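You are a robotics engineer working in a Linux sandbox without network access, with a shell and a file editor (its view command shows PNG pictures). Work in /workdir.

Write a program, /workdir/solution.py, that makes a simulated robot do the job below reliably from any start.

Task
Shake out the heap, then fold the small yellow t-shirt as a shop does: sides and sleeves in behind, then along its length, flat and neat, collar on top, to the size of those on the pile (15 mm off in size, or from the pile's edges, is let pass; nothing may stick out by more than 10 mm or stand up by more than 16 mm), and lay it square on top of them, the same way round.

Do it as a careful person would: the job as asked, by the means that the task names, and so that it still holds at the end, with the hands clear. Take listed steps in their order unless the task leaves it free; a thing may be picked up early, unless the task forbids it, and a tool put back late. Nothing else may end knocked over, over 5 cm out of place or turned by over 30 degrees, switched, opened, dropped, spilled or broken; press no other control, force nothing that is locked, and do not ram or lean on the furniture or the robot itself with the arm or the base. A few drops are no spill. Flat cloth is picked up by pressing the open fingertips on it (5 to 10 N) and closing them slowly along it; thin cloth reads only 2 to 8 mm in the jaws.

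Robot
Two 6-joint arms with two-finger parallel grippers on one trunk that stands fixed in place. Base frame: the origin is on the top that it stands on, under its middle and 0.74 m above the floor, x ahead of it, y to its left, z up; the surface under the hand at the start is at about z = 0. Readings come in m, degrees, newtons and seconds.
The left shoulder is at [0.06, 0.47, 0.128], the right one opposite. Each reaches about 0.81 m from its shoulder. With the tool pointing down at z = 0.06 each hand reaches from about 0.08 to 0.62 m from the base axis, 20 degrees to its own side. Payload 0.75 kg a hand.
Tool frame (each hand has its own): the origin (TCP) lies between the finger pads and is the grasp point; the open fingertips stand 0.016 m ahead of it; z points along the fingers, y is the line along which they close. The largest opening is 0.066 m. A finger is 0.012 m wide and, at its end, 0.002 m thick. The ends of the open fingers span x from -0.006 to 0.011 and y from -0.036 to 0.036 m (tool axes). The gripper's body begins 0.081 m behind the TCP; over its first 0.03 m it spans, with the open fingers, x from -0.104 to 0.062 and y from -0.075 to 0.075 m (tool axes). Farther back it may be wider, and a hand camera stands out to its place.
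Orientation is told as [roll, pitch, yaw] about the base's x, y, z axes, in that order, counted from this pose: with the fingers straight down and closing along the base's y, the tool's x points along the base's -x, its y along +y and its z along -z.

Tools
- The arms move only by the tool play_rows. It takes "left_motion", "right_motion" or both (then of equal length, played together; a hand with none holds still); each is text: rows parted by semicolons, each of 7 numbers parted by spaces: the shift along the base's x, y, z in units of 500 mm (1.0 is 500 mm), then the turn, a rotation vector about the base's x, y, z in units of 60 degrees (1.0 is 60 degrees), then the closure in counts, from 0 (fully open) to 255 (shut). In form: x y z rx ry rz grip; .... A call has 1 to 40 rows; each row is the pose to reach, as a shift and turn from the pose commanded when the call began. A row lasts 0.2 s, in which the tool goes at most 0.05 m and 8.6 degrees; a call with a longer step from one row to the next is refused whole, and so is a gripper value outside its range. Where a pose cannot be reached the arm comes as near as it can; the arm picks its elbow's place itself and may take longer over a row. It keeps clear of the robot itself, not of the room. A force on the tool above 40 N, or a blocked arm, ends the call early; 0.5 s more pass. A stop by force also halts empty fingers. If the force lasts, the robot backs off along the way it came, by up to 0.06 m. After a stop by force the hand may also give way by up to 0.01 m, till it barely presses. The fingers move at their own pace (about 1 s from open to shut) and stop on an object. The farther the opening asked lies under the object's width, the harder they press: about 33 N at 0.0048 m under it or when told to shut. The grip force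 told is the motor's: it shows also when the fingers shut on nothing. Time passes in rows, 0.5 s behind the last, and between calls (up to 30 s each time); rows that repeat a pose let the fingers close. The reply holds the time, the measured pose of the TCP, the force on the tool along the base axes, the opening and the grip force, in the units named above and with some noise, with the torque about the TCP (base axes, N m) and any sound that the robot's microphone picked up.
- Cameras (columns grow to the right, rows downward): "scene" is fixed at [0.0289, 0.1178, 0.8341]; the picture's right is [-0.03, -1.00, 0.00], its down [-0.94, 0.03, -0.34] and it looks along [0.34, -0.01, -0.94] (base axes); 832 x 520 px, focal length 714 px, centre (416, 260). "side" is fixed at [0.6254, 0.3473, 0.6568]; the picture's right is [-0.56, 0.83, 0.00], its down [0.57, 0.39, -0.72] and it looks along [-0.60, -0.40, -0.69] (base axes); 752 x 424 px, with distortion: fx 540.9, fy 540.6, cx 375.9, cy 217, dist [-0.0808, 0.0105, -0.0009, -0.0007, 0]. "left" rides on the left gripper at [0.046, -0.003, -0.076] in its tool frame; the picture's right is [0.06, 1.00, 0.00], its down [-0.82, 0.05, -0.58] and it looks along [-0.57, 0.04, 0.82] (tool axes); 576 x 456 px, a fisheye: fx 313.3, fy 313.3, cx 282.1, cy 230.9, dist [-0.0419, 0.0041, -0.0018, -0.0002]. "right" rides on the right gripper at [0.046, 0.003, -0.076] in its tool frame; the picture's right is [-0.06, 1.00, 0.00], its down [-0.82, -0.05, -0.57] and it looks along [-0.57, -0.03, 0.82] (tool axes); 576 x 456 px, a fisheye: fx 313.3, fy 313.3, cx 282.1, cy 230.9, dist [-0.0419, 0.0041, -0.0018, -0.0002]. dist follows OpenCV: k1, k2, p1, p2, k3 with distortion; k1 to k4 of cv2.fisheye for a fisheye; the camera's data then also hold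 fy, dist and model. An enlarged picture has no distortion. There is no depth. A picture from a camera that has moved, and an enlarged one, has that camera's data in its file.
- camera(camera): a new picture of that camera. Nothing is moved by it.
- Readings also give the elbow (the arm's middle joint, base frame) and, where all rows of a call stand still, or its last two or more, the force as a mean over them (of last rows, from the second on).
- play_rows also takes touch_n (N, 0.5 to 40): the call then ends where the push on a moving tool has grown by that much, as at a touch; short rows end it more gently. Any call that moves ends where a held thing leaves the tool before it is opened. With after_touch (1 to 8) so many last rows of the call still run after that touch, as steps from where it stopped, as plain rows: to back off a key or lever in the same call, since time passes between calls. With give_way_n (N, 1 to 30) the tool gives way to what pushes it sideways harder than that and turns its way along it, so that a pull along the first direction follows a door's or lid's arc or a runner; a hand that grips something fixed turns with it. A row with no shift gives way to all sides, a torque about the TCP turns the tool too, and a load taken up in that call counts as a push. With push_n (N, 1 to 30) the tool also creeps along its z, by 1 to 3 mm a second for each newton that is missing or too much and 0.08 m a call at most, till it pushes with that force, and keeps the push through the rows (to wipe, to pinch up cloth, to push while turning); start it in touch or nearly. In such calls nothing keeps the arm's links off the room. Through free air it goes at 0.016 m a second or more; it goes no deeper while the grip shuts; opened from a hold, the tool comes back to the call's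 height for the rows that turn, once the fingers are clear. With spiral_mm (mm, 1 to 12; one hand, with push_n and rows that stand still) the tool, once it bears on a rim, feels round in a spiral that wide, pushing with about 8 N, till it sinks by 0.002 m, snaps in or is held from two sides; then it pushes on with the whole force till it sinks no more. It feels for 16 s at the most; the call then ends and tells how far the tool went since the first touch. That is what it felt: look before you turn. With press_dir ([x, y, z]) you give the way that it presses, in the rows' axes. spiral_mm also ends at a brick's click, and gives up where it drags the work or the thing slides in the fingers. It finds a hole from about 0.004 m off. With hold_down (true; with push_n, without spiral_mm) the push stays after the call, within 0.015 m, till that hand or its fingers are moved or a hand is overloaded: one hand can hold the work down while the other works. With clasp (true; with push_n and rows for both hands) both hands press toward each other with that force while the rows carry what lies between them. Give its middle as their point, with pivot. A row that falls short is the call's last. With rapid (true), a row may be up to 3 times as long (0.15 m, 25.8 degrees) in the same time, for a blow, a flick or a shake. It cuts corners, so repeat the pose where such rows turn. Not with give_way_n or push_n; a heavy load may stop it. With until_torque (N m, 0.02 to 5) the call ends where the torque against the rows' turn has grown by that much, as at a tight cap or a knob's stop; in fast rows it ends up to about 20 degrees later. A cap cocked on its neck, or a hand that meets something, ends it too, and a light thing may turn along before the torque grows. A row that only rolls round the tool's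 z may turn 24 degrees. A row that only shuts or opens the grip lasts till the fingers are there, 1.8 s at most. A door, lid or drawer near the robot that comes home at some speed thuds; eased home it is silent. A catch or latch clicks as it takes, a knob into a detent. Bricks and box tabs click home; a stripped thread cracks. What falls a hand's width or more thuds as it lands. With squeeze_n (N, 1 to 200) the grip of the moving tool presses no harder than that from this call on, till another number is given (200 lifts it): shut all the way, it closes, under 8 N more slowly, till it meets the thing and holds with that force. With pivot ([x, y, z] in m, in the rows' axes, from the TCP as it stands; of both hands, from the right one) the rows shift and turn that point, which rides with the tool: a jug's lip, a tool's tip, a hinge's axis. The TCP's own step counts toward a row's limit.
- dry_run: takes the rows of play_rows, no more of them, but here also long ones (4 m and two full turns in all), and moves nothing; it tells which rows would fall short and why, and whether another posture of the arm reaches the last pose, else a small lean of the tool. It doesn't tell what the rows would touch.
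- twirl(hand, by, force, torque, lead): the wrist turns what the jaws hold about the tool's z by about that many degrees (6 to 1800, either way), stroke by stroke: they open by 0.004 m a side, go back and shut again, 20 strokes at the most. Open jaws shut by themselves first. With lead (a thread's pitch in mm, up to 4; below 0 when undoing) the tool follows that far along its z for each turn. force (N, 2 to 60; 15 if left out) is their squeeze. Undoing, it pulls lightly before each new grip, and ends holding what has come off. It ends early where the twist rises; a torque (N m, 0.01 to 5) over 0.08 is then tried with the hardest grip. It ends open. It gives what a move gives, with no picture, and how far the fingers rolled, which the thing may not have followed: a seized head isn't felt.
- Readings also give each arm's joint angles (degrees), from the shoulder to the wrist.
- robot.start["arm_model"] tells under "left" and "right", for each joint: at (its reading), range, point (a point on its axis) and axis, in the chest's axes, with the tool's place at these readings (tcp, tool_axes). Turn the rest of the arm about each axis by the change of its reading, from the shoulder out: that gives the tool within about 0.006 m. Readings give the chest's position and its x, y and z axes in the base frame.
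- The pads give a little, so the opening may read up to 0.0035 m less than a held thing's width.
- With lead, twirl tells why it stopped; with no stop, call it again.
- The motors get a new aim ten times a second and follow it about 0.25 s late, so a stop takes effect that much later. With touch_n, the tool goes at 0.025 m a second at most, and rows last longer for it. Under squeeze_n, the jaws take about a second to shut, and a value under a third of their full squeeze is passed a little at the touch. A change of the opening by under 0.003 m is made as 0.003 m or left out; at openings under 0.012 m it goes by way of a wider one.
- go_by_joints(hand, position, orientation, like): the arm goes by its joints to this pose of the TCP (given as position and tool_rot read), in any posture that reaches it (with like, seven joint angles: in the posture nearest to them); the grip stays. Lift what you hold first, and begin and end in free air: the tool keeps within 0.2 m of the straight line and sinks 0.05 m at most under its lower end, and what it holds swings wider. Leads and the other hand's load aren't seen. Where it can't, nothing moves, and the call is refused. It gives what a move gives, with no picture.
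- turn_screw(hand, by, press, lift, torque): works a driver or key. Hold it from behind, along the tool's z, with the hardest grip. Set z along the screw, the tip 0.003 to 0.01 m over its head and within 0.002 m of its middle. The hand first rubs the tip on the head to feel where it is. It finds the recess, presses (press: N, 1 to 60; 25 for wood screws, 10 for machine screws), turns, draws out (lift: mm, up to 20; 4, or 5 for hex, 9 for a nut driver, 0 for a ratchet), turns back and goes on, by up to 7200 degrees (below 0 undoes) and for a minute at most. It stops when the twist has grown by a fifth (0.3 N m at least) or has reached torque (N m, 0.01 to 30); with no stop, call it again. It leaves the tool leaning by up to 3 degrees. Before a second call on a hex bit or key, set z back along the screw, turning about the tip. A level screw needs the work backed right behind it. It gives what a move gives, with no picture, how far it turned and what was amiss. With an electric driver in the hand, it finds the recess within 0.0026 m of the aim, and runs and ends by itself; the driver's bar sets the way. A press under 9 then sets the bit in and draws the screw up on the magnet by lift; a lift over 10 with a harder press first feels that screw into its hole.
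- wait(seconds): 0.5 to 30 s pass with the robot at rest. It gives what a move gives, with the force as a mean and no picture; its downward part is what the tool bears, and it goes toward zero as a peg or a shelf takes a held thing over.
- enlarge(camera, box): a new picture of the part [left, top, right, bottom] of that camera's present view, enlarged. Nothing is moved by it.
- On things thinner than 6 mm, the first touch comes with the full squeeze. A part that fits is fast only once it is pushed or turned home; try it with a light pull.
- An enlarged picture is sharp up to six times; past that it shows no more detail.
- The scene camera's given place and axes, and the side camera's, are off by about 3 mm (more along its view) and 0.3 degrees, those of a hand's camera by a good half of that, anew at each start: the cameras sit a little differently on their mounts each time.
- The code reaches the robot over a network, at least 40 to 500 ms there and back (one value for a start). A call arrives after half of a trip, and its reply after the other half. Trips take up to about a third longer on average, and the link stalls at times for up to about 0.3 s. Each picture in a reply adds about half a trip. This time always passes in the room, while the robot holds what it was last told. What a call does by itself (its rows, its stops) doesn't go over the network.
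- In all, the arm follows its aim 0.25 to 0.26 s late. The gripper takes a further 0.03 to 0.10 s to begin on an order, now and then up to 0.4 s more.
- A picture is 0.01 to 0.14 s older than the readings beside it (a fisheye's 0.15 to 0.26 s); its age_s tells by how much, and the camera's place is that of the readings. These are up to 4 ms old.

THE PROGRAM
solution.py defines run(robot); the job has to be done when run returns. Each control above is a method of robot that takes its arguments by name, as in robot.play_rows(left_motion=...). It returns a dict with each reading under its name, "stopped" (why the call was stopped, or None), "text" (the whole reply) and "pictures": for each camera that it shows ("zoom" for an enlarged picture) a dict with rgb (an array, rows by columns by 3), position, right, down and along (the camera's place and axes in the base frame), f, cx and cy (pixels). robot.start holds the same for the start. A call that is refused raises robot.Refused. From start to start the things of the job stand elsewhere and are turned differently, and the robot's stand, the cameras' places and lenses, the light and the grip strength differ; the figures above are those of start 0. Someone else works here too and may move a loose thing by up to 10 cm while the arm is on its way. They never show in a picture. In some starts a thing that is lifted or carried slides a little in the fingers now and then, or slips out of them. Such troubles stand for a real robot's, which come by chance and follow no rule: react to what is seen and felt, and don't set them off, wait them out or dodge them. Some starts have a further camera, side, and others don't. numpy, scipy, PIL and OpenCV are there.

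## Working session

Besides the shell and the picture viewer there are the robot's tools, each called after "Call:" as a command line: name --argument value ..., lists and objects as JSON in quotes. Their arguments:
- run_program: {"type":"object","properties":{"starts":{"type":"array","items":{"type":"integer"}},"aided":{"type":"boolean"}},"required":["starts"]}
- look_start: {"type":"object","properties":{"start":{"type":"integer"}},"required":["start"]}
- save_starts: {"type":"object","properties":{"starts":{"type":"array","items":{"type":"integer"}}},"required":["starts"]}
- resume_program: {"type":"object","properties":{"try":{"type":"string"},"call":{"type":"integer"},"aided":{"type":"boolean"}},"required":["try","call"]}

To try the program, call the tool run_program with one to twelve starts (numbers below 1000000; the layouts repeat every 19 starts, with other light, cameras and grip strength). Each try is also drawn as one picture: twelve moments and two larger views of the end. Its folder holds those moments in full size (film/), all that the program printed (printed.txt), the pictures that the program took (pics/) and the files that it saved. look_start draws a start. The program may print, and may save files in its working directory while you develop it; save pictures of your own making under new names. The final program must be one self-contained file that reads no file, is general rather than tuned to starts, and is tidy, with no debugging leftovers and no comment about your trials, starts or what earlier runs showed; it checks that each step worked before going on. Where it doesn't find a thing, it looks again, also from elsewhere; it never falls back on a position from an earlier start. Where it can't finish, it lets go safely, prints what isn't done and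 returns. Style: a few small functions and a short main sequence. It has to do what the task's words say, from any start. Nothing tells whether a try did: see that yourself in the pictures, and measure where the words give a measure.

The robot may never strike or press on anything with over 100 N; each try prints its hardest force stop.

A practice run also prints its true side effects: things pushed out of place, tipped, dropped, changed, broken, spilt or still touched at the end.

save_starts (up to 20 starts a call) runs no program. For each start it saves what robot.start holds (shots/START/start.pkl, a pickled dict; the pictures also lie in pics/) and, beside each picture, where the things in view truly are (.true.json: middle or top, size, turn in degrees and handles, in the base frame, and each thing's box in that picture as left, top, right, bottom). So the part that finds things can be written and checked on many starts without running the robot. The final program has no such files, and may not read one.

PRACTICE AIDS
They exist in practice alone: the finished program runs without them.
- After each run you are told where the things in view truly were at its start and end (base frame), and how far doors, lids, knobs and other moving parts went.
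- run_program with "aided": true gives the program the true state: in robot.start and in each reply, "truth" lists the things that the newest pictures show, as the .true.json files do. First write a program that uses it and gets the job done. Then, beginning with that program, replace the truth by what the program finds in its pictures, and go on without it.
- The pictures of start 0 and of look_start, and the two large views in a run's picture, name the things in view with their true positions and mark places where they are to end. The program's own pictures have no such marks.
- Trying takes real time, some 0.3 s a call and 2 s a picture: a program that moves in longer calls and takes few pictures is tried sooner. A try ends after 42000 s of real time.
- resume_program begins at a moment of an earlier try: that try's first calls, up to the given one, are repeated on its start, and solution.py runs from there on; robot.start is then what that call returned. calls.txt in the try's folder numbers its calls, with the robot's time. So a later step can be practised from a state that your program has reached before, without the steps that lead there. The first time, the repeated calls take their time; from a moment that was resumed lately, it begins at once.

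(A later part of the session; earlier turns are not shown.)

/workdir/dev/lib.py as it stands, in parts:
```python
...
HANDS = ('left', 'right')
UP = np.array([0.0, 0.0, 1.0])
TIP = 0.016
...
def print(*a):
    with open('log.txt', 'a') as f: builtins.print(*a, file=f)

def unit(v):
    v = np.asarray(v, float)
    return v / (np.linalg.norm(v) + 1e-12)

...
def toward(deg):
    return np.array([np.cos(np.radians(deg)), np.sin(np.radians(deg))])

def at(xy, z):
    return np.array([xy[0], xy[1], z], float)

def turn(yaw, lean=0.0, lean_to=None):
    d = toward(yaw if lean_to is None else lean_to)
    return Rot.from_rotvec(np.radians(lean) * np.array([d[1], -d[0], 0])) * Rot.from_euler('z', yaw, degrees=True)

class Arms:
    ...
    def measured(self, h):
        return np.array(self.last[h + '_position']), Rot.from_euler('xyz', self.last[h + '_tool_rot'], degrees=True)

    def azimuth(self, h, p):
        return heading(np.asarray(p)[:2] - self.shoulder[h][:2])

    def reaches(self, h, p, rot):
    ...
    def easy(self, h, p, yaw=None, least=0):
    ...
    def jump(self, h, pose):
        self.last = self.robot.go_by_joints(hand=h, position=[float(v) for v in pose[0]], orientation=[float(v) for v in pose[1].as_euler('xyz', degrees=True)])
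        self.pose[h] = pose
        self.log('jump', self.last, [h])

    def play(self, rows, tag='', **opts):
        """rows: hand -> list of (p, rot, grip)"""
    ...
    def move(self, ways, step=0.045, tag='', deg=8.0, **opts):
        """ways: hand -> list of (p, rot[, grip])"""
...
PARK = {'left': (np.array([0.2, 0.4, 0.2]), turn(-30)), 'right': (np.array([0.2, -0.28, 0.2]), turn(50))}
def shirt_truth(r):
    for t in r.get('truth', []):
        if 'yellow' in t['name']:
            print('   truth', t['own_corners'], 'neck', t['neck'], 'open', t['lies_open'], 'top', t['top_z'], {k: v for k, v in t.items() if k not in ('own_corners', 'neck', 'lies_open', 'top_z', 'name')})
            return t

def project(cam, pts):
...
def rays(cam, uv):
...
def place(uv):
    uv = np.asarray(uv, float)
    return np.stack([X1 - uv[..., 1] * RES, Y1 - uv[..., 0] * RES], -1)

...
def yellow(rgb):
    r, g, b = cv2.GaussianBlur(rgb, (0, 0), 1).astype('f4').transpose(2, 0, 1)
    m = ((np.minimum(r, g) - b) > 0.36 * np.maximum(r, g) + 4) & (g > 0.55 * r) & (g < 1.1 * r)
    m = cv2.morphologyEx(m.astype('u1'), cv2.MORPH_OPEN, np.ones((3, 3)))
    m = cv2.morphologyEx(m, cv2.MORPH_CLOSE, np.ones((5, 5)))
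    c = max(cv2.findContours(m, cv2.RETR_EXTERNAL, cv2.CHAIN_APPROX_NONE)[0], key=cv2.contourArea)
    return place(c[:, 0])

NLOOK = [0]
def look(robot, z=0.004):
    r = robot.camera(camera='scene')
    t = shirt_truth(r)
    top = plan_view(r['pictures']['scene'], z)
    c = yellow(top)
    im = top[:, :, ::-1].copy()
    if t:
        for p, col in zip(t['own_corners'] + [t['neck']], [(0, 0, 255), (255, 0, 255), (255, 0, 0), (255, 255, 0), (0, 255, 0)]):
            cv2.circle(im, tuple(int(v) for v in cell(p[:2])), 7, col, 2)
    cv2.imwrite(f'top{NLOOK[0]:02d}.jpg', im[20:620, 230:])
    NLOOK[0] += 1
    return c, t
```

View /workdir/dev/m.png

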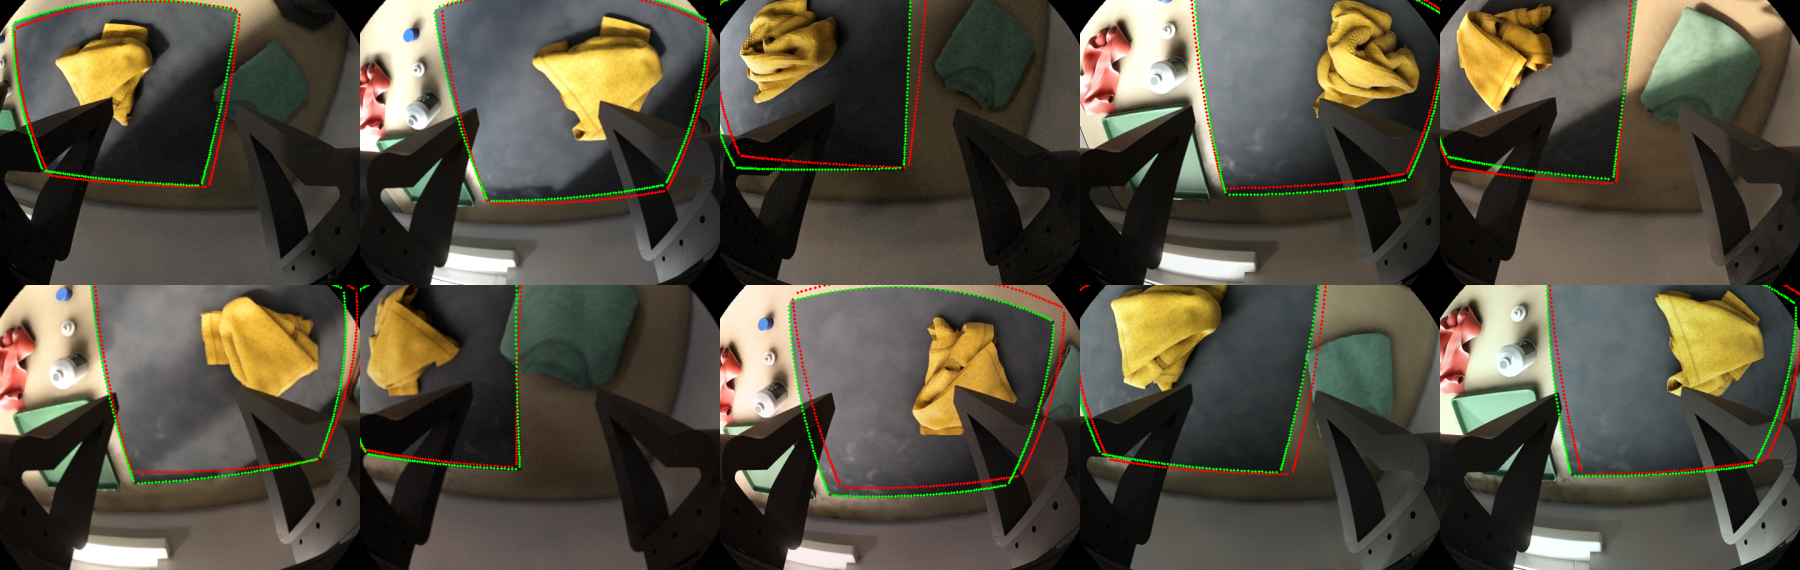

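```bash
cd /workdir; python3 - <<'EOF'
s=open('dev/lib.py').read()
s=s.replace("    return place(c[:, 0])\n","    return c[:, 0]\n").replace("c = yellow(top)","c = place(yellow(top))")
s=s.replace(", {k: v for k, v in t.items() if k not in ('own_corners', 'neck', 'lies_open', 'top_z', 'name')})",")")
s+='''

OTHER = {'left': 'right', 'right': 'left'}
SIDE = {'left': 1, 'right': -1}

def pinch(A, spots, force=6, g=70):
    low = {h: A.easy(h, at(xy, 0.03)) for h, xy in spots.items()}
    low = {h: (at(spots[h], 0.003) - TIP * r.apply(-UP), r) for h, (p, r) in low.items()}
    A.move({h: [(*A.easy(h, p + 0.1 * UP), g), (p, r, g)] for h, (p, r) in low.items()}, step=[0.048, 0.025], tag='down')
    A.play({h: [(p, r, g)] * 2 + [(p, r, 255)] for h, (p, r) in low.items()}, tag='pinch', push_n=force)

def nearest_true(t, p):
    if not t: return ''
    d = np.array(t['own_corners'] + [t['neck']]) - p
    k = np.argmin(np.linalg.norm(d, axis=1))
    return ['hem0', 'hem1', 'sl1', 'sl0', 'neck'][k] + str(np.round(d[k] * 1000).astype(int).tolist())
'''
open('dev/lib.py','w').write(s)
EOF
cat > dev/e3.py <<'EOF'

HANG = np.array([0.36, 0.0, 0.57])

def lowest(robot, h, guess):
    r = robot.camera(camera=h)
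    cam = r['pictures'][h]
    d = rays(cam, yellow(cam['rgb']))
    n = at(unit((guess - cam['position'])[:2]), 0)
    pts = cam['position'] + d * (((guess - cam['position']) @ n) / (d @ n))[:, None]
    tip = pts[np.argmin(pts[:, 2])]
    near = pts[(np.linalg.norm(pts - tip, axis=1) < 0.035) & (pts[:, 2] < tip[2] + 0.02)]
    tip = at(near.mean(0), tip[2])
    t = shirt_truth(r)
    print('  lowest', np.round(tip, 3), nearest_true(t, tip))
    return tip, cam['position'], t

def regrasp(A, holder, k):
    robot, h = A.robot, OTHER[holder]
    az = A.azimuth(h, HANG)
    a1 = az - 30 * SIDE[h]
    view = (at(HANG[:2] - 0.16 * toward(a1), 0.22), turn(a1, 65))
    top = A.easy(holder, HANG)
    if A.grip[h]:
        mid = A.easy(h, (0.3, SIDE[h] * 0.14, 0.4), least=70)
        A.move({holder: [A.easy(holder, (0.34, -SIDE[h] * 0.04, 0.4), least=70)] * 2, h: [mid, (*mid, 0)]}, tag='swap')
    elif A.pose[holder][0][2] < 0.2:
        A.move({holder: [A.easy(holder, (0.35, 0.06, 0.3))], h: [A.easy(h, (0.25, SIDE[h] * 0.25, 0.22), least=30)]}, tag='up')
    A.move({holder: [top], h: [(*view, 0)]}, tag='hang')
    dip = (top[0] - 0.11 * UP, top[1])
    A.move({holder: [dip, top, dip, top] + [top] * 7}, step=0.14, rapid=True, tag='shake')
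    t1, c1, _ = lowest(robot, h, HANG)
    rot, way = turn(az, 72), at(toward(az), 0)
    A.move({h: [(t1 - 0.11 * way + 0.02 * UP, rot)] * 3}, tag='near')
    t2, c2, t = lowest(robot, h, t1)
    s = np.linalg.solve(np.c_[(t2 - c2)[:2], (c1 - t1)[:2]], (c1 - c2)[:2])[0]
    tip = c2 + np.clip(s, 0.7, 1.3) * (t2 - c2)
    print('  TIP', np.round(tip, 3), round(s, 2), nearest_true(t, tip), 'held', nearest_true(t, A.measured(holder)[0]), 'L', np.round(np.linalg.norm(A.measured(holder)[0] - tip), 3))
    goal = tip + 0.008 * way + 0.024 * UP
    A.move({h: [(goal - 0.06 * way - 0.03 * UP, rot), (goal - 0.03 * UP, rot), (goal + 0.008 * UP, rot)]}, step=0.025, tag='in')
    r = robot.camera(camera=h)
    A.move({h: [(*A.pose[h], 255)]}, tag='shut')
    r2 = robot.camera(camera=h)
    cv2.imwrite(f'grab{k:02d}.jpg', np.hstack([x['pictures'][h]['rgb'][::-1, 440:130:-1, ::-1][70:400] for x in (r, r2)]))
    span = np.linalg.norm(A.measured(holder)[0] - A.measured(h)[0])
    print('  GOT', A.last[h + '_grip_width'], nearest_true(shirt_truth(r2), A.measured(h)[0]), 'span', round(span, 3), 'miss', np.round(A.measured(h)[0] - goal, 3))
    if A.last[h + '_grip_width'] < 0.0012:
        A.move({h: [(*A.pose[h], 0)]})
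        return 0
    return span

def run(robot):
    A = Arms(robot)
    for h in HANDS:
        A.jump(h, PARK[h])
    A.move({'right': [(*PARK['right'], 255)]}, tag='empty')
    A.move({'right': [(*PARK['right'], 0)]})
    c, t = look(robot)
    tip = c[np.argmax(np.linalg.norm(c - c.mean(0), axis=1))]
    near = c[np.linalg.norm(c - tip, axis=1) < 0.04].mean(0)
    pinch(A, {'left': tip + 0.015 * unit(near - tip)})
    holder, n = 'left', 0
    for k in range(7):
        span = regrasp(A, holder, k)
        if span:
            holder, n = OTHER[holder], n + 1
            if n >= 3 and span > 0.36 or n == 5: break
    if not span: return
    def both(x, z, w=span / 2, y=0.06): return {h: A.easy(h, (x, y + SIDE[h] * w, z), yaw=-SIDE[h] * 75, least=0) for h in HANDS}
    def go(pts, **kw): A.move({h: [both(*p)[h] for p in pts] for h in HANDS}, **kw)
    A.move({h: [A.easy(h, (0.38, 0.03 + SIDE[h] * 0.15, 0.38), yaw=-SIDE[h] * 65, least=45)] for h in HANDS}, tag='level')
    go([(0.42, 0.38), (0.42, 0.38)], tag='spread')
    go([(0.48, 0.32), (0.38, 0.4), (0.48, 0.32), (0.38, 0.4), (0.45, 0.36), (0.45, 0.36)], step=0.14, deg=24, rapid=True, tag='shake')
    go([(0.56, 0.33), (0.56, 0.33)], tag='out')
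    robot.camera(camera='scene')
    go([(0.42, 0.2), (0.27, 0.06), (0.24, 0.03)], tag='lay', step=0.04)
    A.move({h: [(*A.pose[h], 60), (A.pose[h][0] + 0.12 * UP, A.pose[h][1]), PARK[h]] for h in HANDS}, tag='off')
    look(robot)
EOF
cat dev/lib.py dev/e3.py > solution.py
cat > dev/fake.py <<'EOF'
"""Kinematic stand-in: checks row limits and reach, replays a start picture."""
import sys,pickle,os,builtins
sys.path.insert(0,'/workdir')
import numpy as np
from scipy.spatial.transform import Rotation as Rot
import solution as S
class Fake:
    class Refused(Exception): pass
    def __init__(s,i):
        s.start=pickle.load(open(f'/workdir/shots/{i}/start.pkl','rb')); s.st={k:v for k,v in s.start.items() if k!='pictures'}; s.A=S.Arms(s)
    def get(s,h): return np.array(s.st[h+'_position']),Rot.from_euler('xyz',s.st[h+'_tool_rot'],degrees=True)
    def put(s,h,p,r): s.st[h+'_position']=list(p); s.st[h+'_tool_rot']=list(r.as_euler('xyz',degrees=True))
    def go_by_joints(s,hand,position,orientation,**k):
        s.put(hand,position,Rot.from_euler('xyz',orientation,degrees=True)); return dict(s.st)
    def wait(s,seconds): return dict(s.st)
    def play_rows(s,rapid=False,**k):
        for h in S.HANDS:
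            if h+'_motion' not in k: continue
            p0,r0=pp,pr=s.get(h); rows=k[h+'_motion'].split(';'); assert len(rows)<=40
            for row in rows:
                v=np.array(row.split(),float); p=p0+v[:3]*.5; r=Rot.from_rotvec(v[3:6]*60,degrees=True)*r0
                m=3 if rapid else 1
                assert np.linalg.norm(p-pp)<=.05*m and np.degrees((r*pr.inv()).magnitude())<=8.6*m
                if not s.A.reaches(h,p,r): builtins.print('  tight',round(s.st['time_s']),h,np.round(p,3),np.round(r.apply([0,0,-1]),2))
                pp,pr=p,r
            s.put(h,p,r); s.st[h+'_grip_width']=max(.003,.066*(1-v[6]/255))
        s.st['time_s']+=.2*len(rows)+.7
        return dict(s.st)
    def camera(s,camera):
        c=dict(s.start['pictures'][camera])
        if camera in S.HANDS:
            p,r=s.get(camera); r0=Rot.from_euler('xyz',s.start[camera+'_tool_rot'],degrees=True); d=r*r0.inv()
            c['position']=p+d.apply(c['position']-s.start[camera+'_position'])
            for k in('right','down','along'): c[k]=d.apply(c[k])
            import cv2
            im=np.zeros_like(c['rgb']); cv2.fillPoly(im,[S.project(c,[[.37,.01,.14],[.4,0,.25],[.32,0,.25]]).astype('i4')],(200,160,20)); c['rgb']=im
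        return {'pictures':{camera:c}}
if __name__=='__main__':
    os.makedirs('/tmp/fk',exist_ok=True); os.chdir('/tmp/fk'); f=Fake(6); S.run(f); builtins.print('time',f.st['time_s'])
EOF
python3 dev/fake.py | tail -40
```

```text
time 55.99999999999999
```

Call:
run_program --starts '[0,1,2,3,5,6,7,8,9,11,13,16]' --aided true

```text
start 0: the program crashed; ended at 45 s after 31 calls; force stops 0; side effects: prop tee is still touched; picture: runs/007_start0/film.png
truly, at the start (base frame, m): small yellow t-shirt middle [0.334, 0.095, 0.023], its own corners (two of the hem, then the upper outer ends) [[0.269, 0.032, 0.002], [0.36, 0.019, 0.014], [0.426, 0.051, 0.01], [0.25, 0.163, 0.001]], the middle of its top edge [0.441, 0.124, 0.013], 24% lying open; lens fluid bottle middle [0.345, -0.217, 0.037], turned -90.0 degrees; white dropper nozzle middle [0.275, -0.217, 0.014], turned 90.0 degrees; blue dropper cap middle [0.21, -0.217, 0.01], turned 90.0 degrees; folded green t-shirt middle [0.339, 0.412, 0.03], turned -125.0 degrees; folded orange t-shirt middle [0.34, 0.416, 0.01], turned -128.0 degrees; green tray middle [0.515, -0.31, 0.011], turned -90.0 degrees; red cloth middle [0.301, -0.399, 0.017], its own corners [[0.217, -0.335, 0.01], [0.269, -0.381, 0.001], [0.283, -0.527, 0.001], [0.404, -0.385, 0.001]], 29% lying open
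truly, at the end (base frame, m): small yellow t-shirt middle [0.391, -0.034, 0.274], its own corners (two of the hem, then the upper outer ends) [[0.333, -0.019, 0.253], [0.321, 0.013, 0.232], [0.377, -0.085, 0.182], [0.407, -0.056, 0.222]], the middle of its top edge [0.393, -0.045, 0.192], 19% lying open; lens fluid bottle middle [0.345, -0.217, 0.037], turned -90.0 degrees; white dropper nozzle middle [0.275, -0.217, 0.014], turned 90.0 degrees; blue dropper cap middle [0.21, -0.217, 0.01], turned 90.0 degrees; green tray middle [0.515, -0.31, 0.011], turned -90.0 degrees; red cloth middle [0.301, -0.399, 0.017], its own corners [[0.217, -0.335, 0.01], [0.269, -0.381, 0.001], [0.283, -0.527, 0.001], [0.404, -0.385, 0.001]], 29% lying open
Traceback (most recent call last):
  File "solution.py", line 249, in run
    span = regrasp(A, holder, k)
  File "solution.py", line 217, in regrasp
    t1, c1, _ = lowest(robot, h, HANG)
                ~~~~~~^^^^^^^^^^^^^^^^
  File "solution.py", line 193, in lowest
    d = rays(cam, yellow(cam['rgb']))
                  ~~~~~~^^^^^^^^^^^^
  File "solution.py", line 155, in yellow
    c = max(cv2.findContours(m, cv2.RETR_EXTERNAL, cv2.CHAIN_APPROX_NONE)[0], key=cv2.contourArea)
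ValueError: max() iterable argument is empty

start 1: the program ran to its end; ended at 123 s after 78 calls; force stops 0; side effects: prop tee is still touched; picture: runs/007_start1/film.png
truly, at the start (base frame, m): small yellow t-shirt middle [0.339, 0.095, 0.025], its own corners (two of the hem, then the upper outer ends) [[0.325, 0.123, 0.001], [0.249, 0.149, 0.002], [0.296, 0.164, 0.005], [0.379, 0.049, 0.008]], the middle of its top edge [0.332, 0.203, 0.002], 25% lying open; lens fluid bottle middle [0.345, -0.217, 0.037], turned -90.0 degrees; white dropper nozzle middle [0.275, -0.217, 0.014], turned 90.0 degrees; blue dropper cap middle [0.21, -0.217, 0.01], turned 90.0 degrees; folded green t-shirt middle [0.355, 0.475, 0.03], turned -114.0 degrees; folded orange t-shirt middle [0.358, 0.477, 0.01], turned -116.0 degrees; green tray middle [0.515, -0.31, 0.011], turned -90.0 degrees; red cloth middle [0.301, -0.399, 0.017], its own corners [[0.217, -0.335, 0.01], [0.269, -0.381, 0.001], [0.283, -0.527, 0.001], [0.403, -0.385, 0.001]], 29% lying open
truly, at the end (base frame, m): small yellow t-shirt middle [0.37, -0.008, 0.343], its own corners (two of the hem, then the upper outer ends) [[0.291, -0.011, 0.316], [0.377, 0.04, 0.155], [0.376, -0.002, 0.141], [0.368, -0.049, 0.518]], the middle of its top edge [0.42, -0.036, 0.333], 13% lying open; red cloth middle [0.301, -0.399, 0.017], its own corners [[0.217, -0.335, 0.01], [0.269, -0.381, 0.001], [0.283, -0.527, 0.001], [0.403, -0.385, 0.001]], 29% lying open; white dropper nozzle middle [0.275, -0.217, 0.014], turned 90.0 degrees; blue dropper cap middle [0.21, -0.217, 0.01], turned 90.0 degrees; lens fluid bottle middle [0.345, -0.217, 0.037], turned -90.0 degrees; green tray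 middle [0.515, -0.31, 0.011], turned -90.0 degrees

start 2: the program ran to its end; ended at 110 s after 78 calls; force stops 0; side effects: prop tee is still touched; picture: runs/007_start2/film.png
truly, at the start (base frame, m): small yellow t-shirt middle [0.345, 0.106, 0.023], its own corners (two of the hem, then the upper outer ends) [[0.421, 0.055, 0.002], [0.414, 0.147, 0.014], [0.37, 0.206, 0.01], [0.296, 0.01, 0.001]], the middle of its top edge [0.294, 0.205, 0.013], 24% lying open; folded green t-shirt middle [0.373, 0.451, 0.03], turned -103.0 degrees; lens fluid bottle middle [0.345, -0.217, 0.037], turned -90.0 degrees; folded orange t-shirt middle [0.377, 0.454, 0.01], turned -105.0 degrees; white dropper nozzle middle [0.275, -0.217, 0.014], turned 90.0 degrees; blue dropper cap middle [0.21, -0.217, 0.01], turned 90.0 degrees; green tray middle [0.515, -0.31, 0.011], turned -90.0 degrees; red cloth middle [0.301, -0.399, 0.017], its own corners [[0.217, -0.335, 0.01], [0.269, -0.381, 0.001], [0.283, -0.527, 0.001], [0.403, -0.385, 0.001]], 29% lying open
truly, at the end (base frame, m): small yellow t-shirt middle [0.377, -0.024, 0.455], its own corners (two of the hem, then the upper outer ends) [[0.405, -0.026, 0.356], [0.391, -0.003, 0.367], [0.319, -0.035, 0.323], [0.373, -0.033, 0.569]], the middle of its top edge [0.351, -0.082, 0.361], 12% lying open; lens fluid bottle middle [0.345, -0.217, 0.037], turned -90.0 degrees; white dropper nozzle middle [0.275, -0.217, 0.014], turned 90.0 degrees; blue dropper cap middle [0.21, -0.217, 0.01], turned 90.0 degrees; green tray middle [0.515, -0.31, 0.011], turned -90.0 degrees

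start 3: the program ran to its end; ended at 108 s after 78 calls; force stops 0; side effects: prop pile was pushed out of place; prop tee is still touched; picture: runs/007_start3/film.png
truly, at the start (base frame, m): small yellow t-shirt middle [0.335, 0.115, 0.023], its own corners (two of the hem, then the upper outer ends) [[0.392, 0.186, 0.002], [0.3, 0.188, 0.015], [0.238, 0.148, 0.01], [0.426, 0.058, 0.001]], the middle of its top edge [0.231, 0.073, 0.013], 24% lying open; folded green t-shirt middle [0.324, 0.409, 0.03], turned -105.0 degrees; folded orange t-shirt middle [0.328, 0.412, 0.01], turned -108.0 degrees; lens fluid bottle middle [0.345, -0.217, 0.037], turned -90.0 degrees; white dropper nozzle middle [0.275, -0.217, 0.014], turned 90.0 degrees; blue dropper cap middle [0.21, -0.217, 0.01], turned 90.0 degrees; green tray middle [0.515, -0.31, 0.011], turned -90.0 degrees
truly, at the end (base frame, m): small yellow t-shirt middle [0.354, 0.01, 0.363], its own corners (two of the hem, then the upper outer ends) [[0.373, -0.002, 0.551], [0.315, 0.011, 0.352], [0.344, -0.003, 0.158], [0.386, 0.06, 0.332]], the middle of its top edge [0.386, 0.049, 0.233], 12% lying open; folded green t-shirt middle [0.402, 0.329, 0.03], turned -88.0 degrees; folded orange t-shirt middle [0.37, 0.353, 0.01], turned -102.0 degrees

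start 5: the program ran to its end; ended at 111 s after 78 calls; force stops 0; side effects: prop tee is still touched; picture: runs/007_start5/film.png
truly, at the start (base frame, m): small yellow t-shirt middle [0.337, 0.094, 0.025], its own corners (two of the hem, then the upper outer ends) [[0.328, 0.125, 0.001], [0.258, 0.164, 0.002], [0.307, 0.17, 0.005], [0.368, 0.042, 0.008]], the middle of its top edge [0.35, 0.202, 0.002], 25% lying open; lens fluid bottle middle [0.345, -0.217, 0.037], turned -90.0 degrees; white dropper nozzle middle [0.275, -0.217, 0.014], turned 90.0 degrees; folded green t-shirt middle [0.328, 0.386, 0.03], turned -65.0 degrees; blue dropper cap middle [0.21, -0.217, 0.01], turned 90.0 degrees; folded orange t-shirt middle [0.33, 0.396, 0.01], turned -68.0 degrees; green tray middle [0.515, -0.31, 0.011], turned -90.0 degrees; red cloth middle [0.301, -0.399, 0.017], its own corners [[0.217, -0.335, 0.01], [0.269, -0.381, 0.001], [0.283, -0.527, 0.001], [0.404, -0.385, 0.001]], 29% lying open
truly, at the end (base frame, m): small yellow t-shirt middle [0.356, 0.006, 0.361], its own corners (two of the hem, then the upper outer ends) [[0.355, -0.074, 0.337], [0.297, 0.035, 0.175], [0.375, 0.045, 0.164], [0.351, -0.021, 0.52]], the middle of its top edge [0.405, -0.049, 0.355], 13% lying open; white dropper nozzle middle [0.275, -0.217, 0.014], turned 90.0 degrees; lens fluid bottle middle [0.345, -0.217, 0.037], turned -90.0 degrees; blue dropper cap middle [0.21, -0.217, 0.01], turned 90.0 degrees; red cloth middle [0.301, -0.399, 0.017], its own corners [[0.217, -0.335, 0.01], [0.269, -0.381, 0.001], [0.283, -0.527, 0.001], [0.404, -0.385, 0.001]], 29% lying open; green tray middle [0.515, -0.31, 0.011], turned -90.0 degrees

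start 6: the program ran to its end; ended at 153 s after 78 calls; force stops 1, the hardest at 44 N; side effects: prop tee is still touched; picture: runs/007_start6/film.png
truly, at the start (base frame, m): small yellow t-shirt middle [0.329, 0.113, 0.023], its own corners (two of the hem, then the upper outer ends) [[0.326, 0.204, 0.002], [0.255, 0.145, 0.014], [0.233, 0.075, 0.01], [0.435, 0.129, 0.001]], the middle of its top edge [0.277, 0.014, 0.013], 24% lying open; lens fluid bottle middle [0.345, -0.217, 0.037], turned -90.0 degrees; white dropper nozzle middle [0.275, -0.217, 0.014], turned 90.0 degrees; folded green t-shirt middle [0.3, 0.453, 0.03], turned -102.0 degrees; blue dropper cap middle [0.21, -0.217, 0.01], turned 90.0 degrees; folded orange t-shirt middle [0.305, 0.457, 0.01], turned -105.0 degrees; green tray middle [0.515, -0.31, 0.011], turned -90.0 degrees; red cloth middle [0.301, -0.399, 0.017], its own corners [[0.217, -0.335, 0.01], [0.269, -0.381, 0.001], [0.283, -0.527, 0.001], [0.404, -0.385, 0.001]], 29% lying open
truly, at the end (base frame, m): small yellow t-shirt middle [0.266, 0.004, 0.558], its own corners (two of the hem, then the upper outer ends) [[0.244, 0.035, 0.537], [0.333, -0.032, 0.49], [0.294, 0.042, 0.438], [0.233, 0.064, 0.471]], the middle of its top edge [0.278, -0.003, 0.506], 13% lying open

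start 7: the program ran to its end; ended at 117 s after 75 calls; force stops 0; side effects: none; picture: runs/007_start7/film.png
truly, at the start (base frame, m): small yellow t-shirt middle [0.338, 0.096, 0.023], its own corners (two of the hem, then the upper outer ends) [[0.302, 0.011, 0.002], [0.391, 0.035, 0.015], [0.441, 0.09, 0.01], [0.234, 0.125, 0.001]], the middle of its top edge [0.426, 0.164, 0.013], 24% lying open; lens fluid bottle middle [0.345, -0.217, 0.037], turned -90.0 degrees; folded green t-shirt middle [0.416, 0.385, 0.03], turned -104.0 degrees; white dropper nozzle middle [0.275, -0.217, 0.014], turned 90.0 degrees; folded orange t-shirt middle [0.42, 0.389, 0.01], turned -106.0 degrees; blue dropper cap middle [0.21, -0.217, 0.01], turned 90.0 degrees; green tray middle [0.515, -0.31, 0.011], turned -90.0 degrees; red cloth middle [0.301, -0.399, 0.017], its own corners [[0.217, -0.335, 0.01], [0.269, -0.381, 0.001], [0.283, -0.527, 0.001], [0.403, -0.385, 0.001]], 29% lying open
truly, at the end (base frame, m): small yellow t-shirt middle [0.361, 0.046, 0.006], its own corners (two of the hem, then the upper outer ends) [[0.25, 0.268, 0.003], [0.427, 0.055, 0.002], [0.253, -0.173, 0.008], [0.541, 0.162, 0.006]], the middle of its top edge [0.459, -0.064, 0.002], 69% lying open; blue dropper cap middle [0.21, -0.217, 0.01], turned 90.0 degrees; white dropper nozzle middle [0.275, -0.217, 0.014], turned 90.0 degrees; lens fluid bottle middle [0.345, -0.217, 0.037], turned -90.0 degrees; red cloth middle [0.301, -0.399, 0.017], its own corners [[0.217, -0.335, 0.01], [0.269, -0.381, 0.001], [0.283, -0.527, 0.001], [0.403, -0.385, 0.001]], 29% lying open; folded green t-shirt middle [0.416, 0.385, 0.03], turned -104.0 degrees; folded orange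 t-shirt middle [0.42, 0.389, 0.01], turned -106.0 degrees; green tray middle [0.515, -0.31, 0.011], turned -90.0 degrees; nylon glide ring middle [0.12, -0.645, 0.006], turned 90.0 degrees

start 8: the program ran to its end; ended at 129 s after 78 calls; force stops 0; side effects: prop tee is still touched; picture: runs/007_start8/film.png
truly, at the start (base frame, m): small yellow t-shirt middle [0.33, 0.115, 0.025], its own corners (two of the hem, then the upper outer ends) [[0.347, 0.089, 0.001], [0.426, 0.074, 0.002], [0.382, 0.052, 0.005], [0.283, 0.154, 0.008]], the middle of its top edge [0.352, 0.009, 0.002], 25% lying open; lens fluid bottle middle [0.345, -0.217, 0.037], turned -90.0 degrees; white dropper nozzle middle [0.275, -0.217, 0.014], turned 90.0 degrees; blue dropper cap middle [0.21, -0.217, 0.01], turned 90.0 degrees; folded green t-shirt middle [0.417, 0.479, 0.03], turned -89.0 degrees; folded orange t-shirt middle [0.423, 0.485, 0.01], turned -92.0 degrees
truly, at the end (base frame, m): small yellow t-shirt middle [0.378, -0.032, 0.384], its own corners (two of the hem, then the upper outer ends) [[0.35, 0.042, 0.358], [0.437, -0.041, 0.202], [0.394, -0.047, 0.19], [0.369, -0.022, 0.523]], the middle of its top edge [0.332, -0.069, 0.372], 13% lying open; lens fluid bottle middle [0.345, -0.217, 0.037], turned -90.0 degrees; white dropper nozzle middle [0.275, -0.217, 0.014], turned 90.0 degrees; blue dropper cap middle [0.21, -0.217, 0.01], turned 90.0 degrees; green tray middle [0.515, -0.31, 0.011], turned -90.0 degrees; red cloth middle [0.301, -0.399, 0.017], its own corners [[0.217, -0.335, 0.01], [0.269, -0.381, 0.001], [0.283, -0.527, 0.001], [0.403, -0.385, 0.001]], 29% lying open

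start 9: the program ran to its end; ended at 135 s after 85 calls; force stops 3, the hardest at 49 N; side effects: none; picture: runs/007_start9/film.png
truly, at the start (base frame, m): small yellow t-shirt middle [0.341, 0.098, 0.023], its own corners (two of the hem, then the upper outer ends) [[0.347, 0.007, 0.002], [0.416, 0.067, 0.014], [0.436, 0.138, 0.01], [0.236, 0.079, 0.001]], the middle of its top edge [0.391, 0.198, 0.013], 24% lying open; lens fluid bottle middle [0.345, -0.217, 0.037], turned -90.0 degrees; white dropper nozzle middle [0.275, -0.217, 0.014], turned 90.0 degrees; blue dropper cap middle [0.21, -0.217, 0.01], turned 90.0 degrees; folded green t-shirt middle [0.323, 0.438, 0.03], turned -79.0 degrees; green tray middle [0.515, -0.31, 0.011], turned -90.0 degrees; folded orange t-shirt middle [0.327, 0.448, 0.01], turned -81.0 degrees; red cloth middle [0.301, -0.399, 0.017], its own corners [[0.217, -0.335, 0.01], [0.269, -0.381, 0.001], [0.283, -0.527, 0.001], [0.404, -0.385, 0.001]], 29% lying open
truly, at the end (base frame, m): small yellow t-shirt middle [0.542, 0.01, 0.031], its own corners (two of the hem, then the upper outer ends) [[0.597, 0.035, 0.011], [0.556, 0.037, 0.001], [0.421, -0.016, 0.001], [0.621, 0.019, 0.001]], the middle of its top edge [0.523, -0.011, 0.001], 22% lying open; lens fluid bottle middle [0.345, -0.217, 0.037], turned -90.0 degrees; green tray middle [0.515, -0.31, 0.011], turned -90.0 degrees; white dropper nozzle middle [0.275, -0.217, 0.014], turned 90.0 degrees; blue dropper cap middle [0.21, -0.217, 0.01], turned 90.0 degrees

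start 11: the program ran to its end; ended at 124 s after 78 calls; force stops 0; side effects: prop tee is still touched; picture: runs/007_start11/film.png
truly, at the start (base frame, m): small yellow t-shirt middle [0.342, 0.114, 0.025], its own corners (two of the hem, then the upper outer ends) [[0.325, 0.087, 0.001], [0.343, 0.009, 0.002], [0.305, 0.041, 0.005], [0.359, 0.172, 0.008]], the middle of its top edge [0.253, 0.052, 0.002], 25% lying open; lens fluid bottle middle [0.345, -0.217, 0.037], turned -90.0 degrees; white dropper nozzle middle [0.275, -0.217, 0.014], turned 90.0 degrees; blue dropper cap middle [0.21, -0.217, 0.01], turned 90.0 degrees; folded green t-shirt middle [0.332, 0.452, 0.03], turned -101.0 degrees; folded orange t-shirt middle [0.336, 0.455, 0.01], turned -104.0 degrees; green tray middle [0.515, -0.31, 0.011], turned -90.0 degrees; red cloth middle [0.301, -0.399, 0.017], its own corners [[0.217, -0.335, 0.01], [0.269, -0.381, 0.001], [0.283, -0.527, 0.001], [0.403, -0.385, 0.001]], 29% lying open
truly, at the end (base frame, m): small yellow t-shirt middle [0.369, 0.02, 0.352], its own corners (two of the hem, then the upper outer ends) [[0.417, -0.029, 0.153], [0.384, 0.058, 0.299], [0.369, 0.007, 0.572], [0.339, 0.069, 0.163]], the middle of its top edge [0.347, -0.032, 0.373], 12% lying open; lens fluid bottle middle [0.345, -0.217, 0.037], turned -90.0 degrees; white dropper nozzle middle [0.275, -0.217, 0.014], turned 90.0 degrees; blue dropper cap middle [0.21, -0.217, 0.01], turned 90.0 degrees; green tray middle [0.515, -0.31, 0.011], turned -90.0 degrees; folded green t-shirt middle [0.332, 0.452, 0.03], turned -101.0 degrees; folded orange t-shirt middle [0.336, 0.455, 0.01], turned -104.0 degrees

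start 13: the program ran to its end; ended at 121 s after 78 calls; force stops 0; side effects: prop tee is still touched; picture: runs/007_start13/film.png
truly, at the start (base frame, m): small yellow t-shirt middle [0.325, 0.111, 0.025], its own corners (two of the hem, then the upper outer ends) [[0.354, 0.097, 0.001], [0.43, 0.124, 0.002], [0.402, 0.083, 0.005], [0.266, 0.122, 0.008]], the middle of its top edge [0.397, 0.03, 0.002], 25% lying open; folded green t-shirt middle [0.416, 0.441, 0.03], turned -122.0 degrees; lens fluid bottle middle [0.345, -0.217, 0.037], turned -90.0 degrees; white dropper nozzle middle [0.275, -0.217, 0.014], turned 90.0 degrees; folded orange t-shirt middle [0.417, 0.446, 0.01], turned -124.0 degrees; blue dropper cap middle [0.21, -0.217, 0.01], turned 90.0 degrees; green tray middle [0.515, -0.31, 0.011], turned -90.0 degrees; red cloth middle [0.301, -0.399, 0.017], its own corners [[0.217, -0.335, 0.01], [0.269, -0.381, 0.001], [0.283, -0.527, 0.001], [0.404, -0.385, 0.001]], 29% lying open
truly, at the end (base frame, m): small yellow t-shirt middle [0.376, 0.03, 0.323], its own corners (two of the hem, then the upper outer ends) [[0.359, 0.014, 0.12], [0.299, -0.003, 0.272], [0.377, 0.027, 0.554], [0.401, 0.046, 0.138]], the middle of its top edge [0.422, -0.038, 0.355], 11% lying open; lens fluid bottle middle [0.345, -0.217, 0.037], turned -90.0 degrees; white dropper nozzle middle [0.275, -0.217, 0.014], turned 90.0 degrees; blue dropper cap middle [0.21, -0.217, 0.01], turned 90.0 degrees; folded green t-shirt middle [0.416, 0.441, 0.03], turned -122.0 degrees; folded orange t-shirt middle [0.417, 0.446, 0.01], turned -124.0 degrees

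start 16: the program ran to its end; ended at 115 s after 78 calls; force stops 0; side effects: prop tee is still touched; picture: runs/007_start16/film.png
truly, at the start (base frame, m): small yellow t-shirt middle [0.346, 0.108, 0.025], its own corners (two of the hem, then the upper outer ends) [[0.316, 0.096, 0.001], [0.286, 0.022, 0.002], [0.274, 0.07, 0.005], [0.394, 0.146, 0.008]], the middle of its top edge [0.237, 0.109, 0.002], 25% lying open; lens fluid bottle middle [0.345, -0.217, 0.037], turned -90.0 degrees; white dropper nozzle middle [0.275, -0.217, 0.014], turned 90.0 degrees; blue dropper cap middle [0.21, -0.217, 0.01], turned 90.0 degrees; green tray middle [0.515, -0.31, 0.011], turned -90.0 degrees; red cloth middle [0.301, -0.399, 0.017], its own corners [[0.217, -0.335, 0.01], [0.269, -0.381, 0.001], [0.283, -0.527, 0.001], [0.404, -0.385, 0.001]], 29% lying open; folded green t-shirt middle [0.434, 0.466, 0.03], turned -114.0 degrees; folded orange t-shirt middle [0.437, 0.467, 0.01], turned -117.0 degrees
truly, at the end (base frame, m): small yellow t-shirt middle [0.368, -0.035, 0.356], its own corners (two of the hem, then the upper outer ends) [[0.306, -0.076, 0.331], [0.354, 0.011, 0.172], [0.385, -0.046, 0.155], [0.392, -0.071, 0.537]], the middle of its top edge [0.416, -0.019, 0.339], 13% lying open; lens fluid bottle middle [0.345, -0.217, 0.037], turned -90.0 degrees; white dropper nozzle middle [0.275, -0.217, 0.014], turned 90.0 degrees; blue dropper cap middle [0.21, -0.217, 0.01], turned 90.0 degrees; green tray middle [0.515, -0.31, 0.011], turned -90.0 degrees; red cloth middle [0.301, -0.399, 0.017], its own corners [[0.217, -0.335, 0.01], [0.269, -0.381, 0.001], [0.283, -0.527, 0.001], [0.404, -0.385, 0.001]], 29% lying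 open
```

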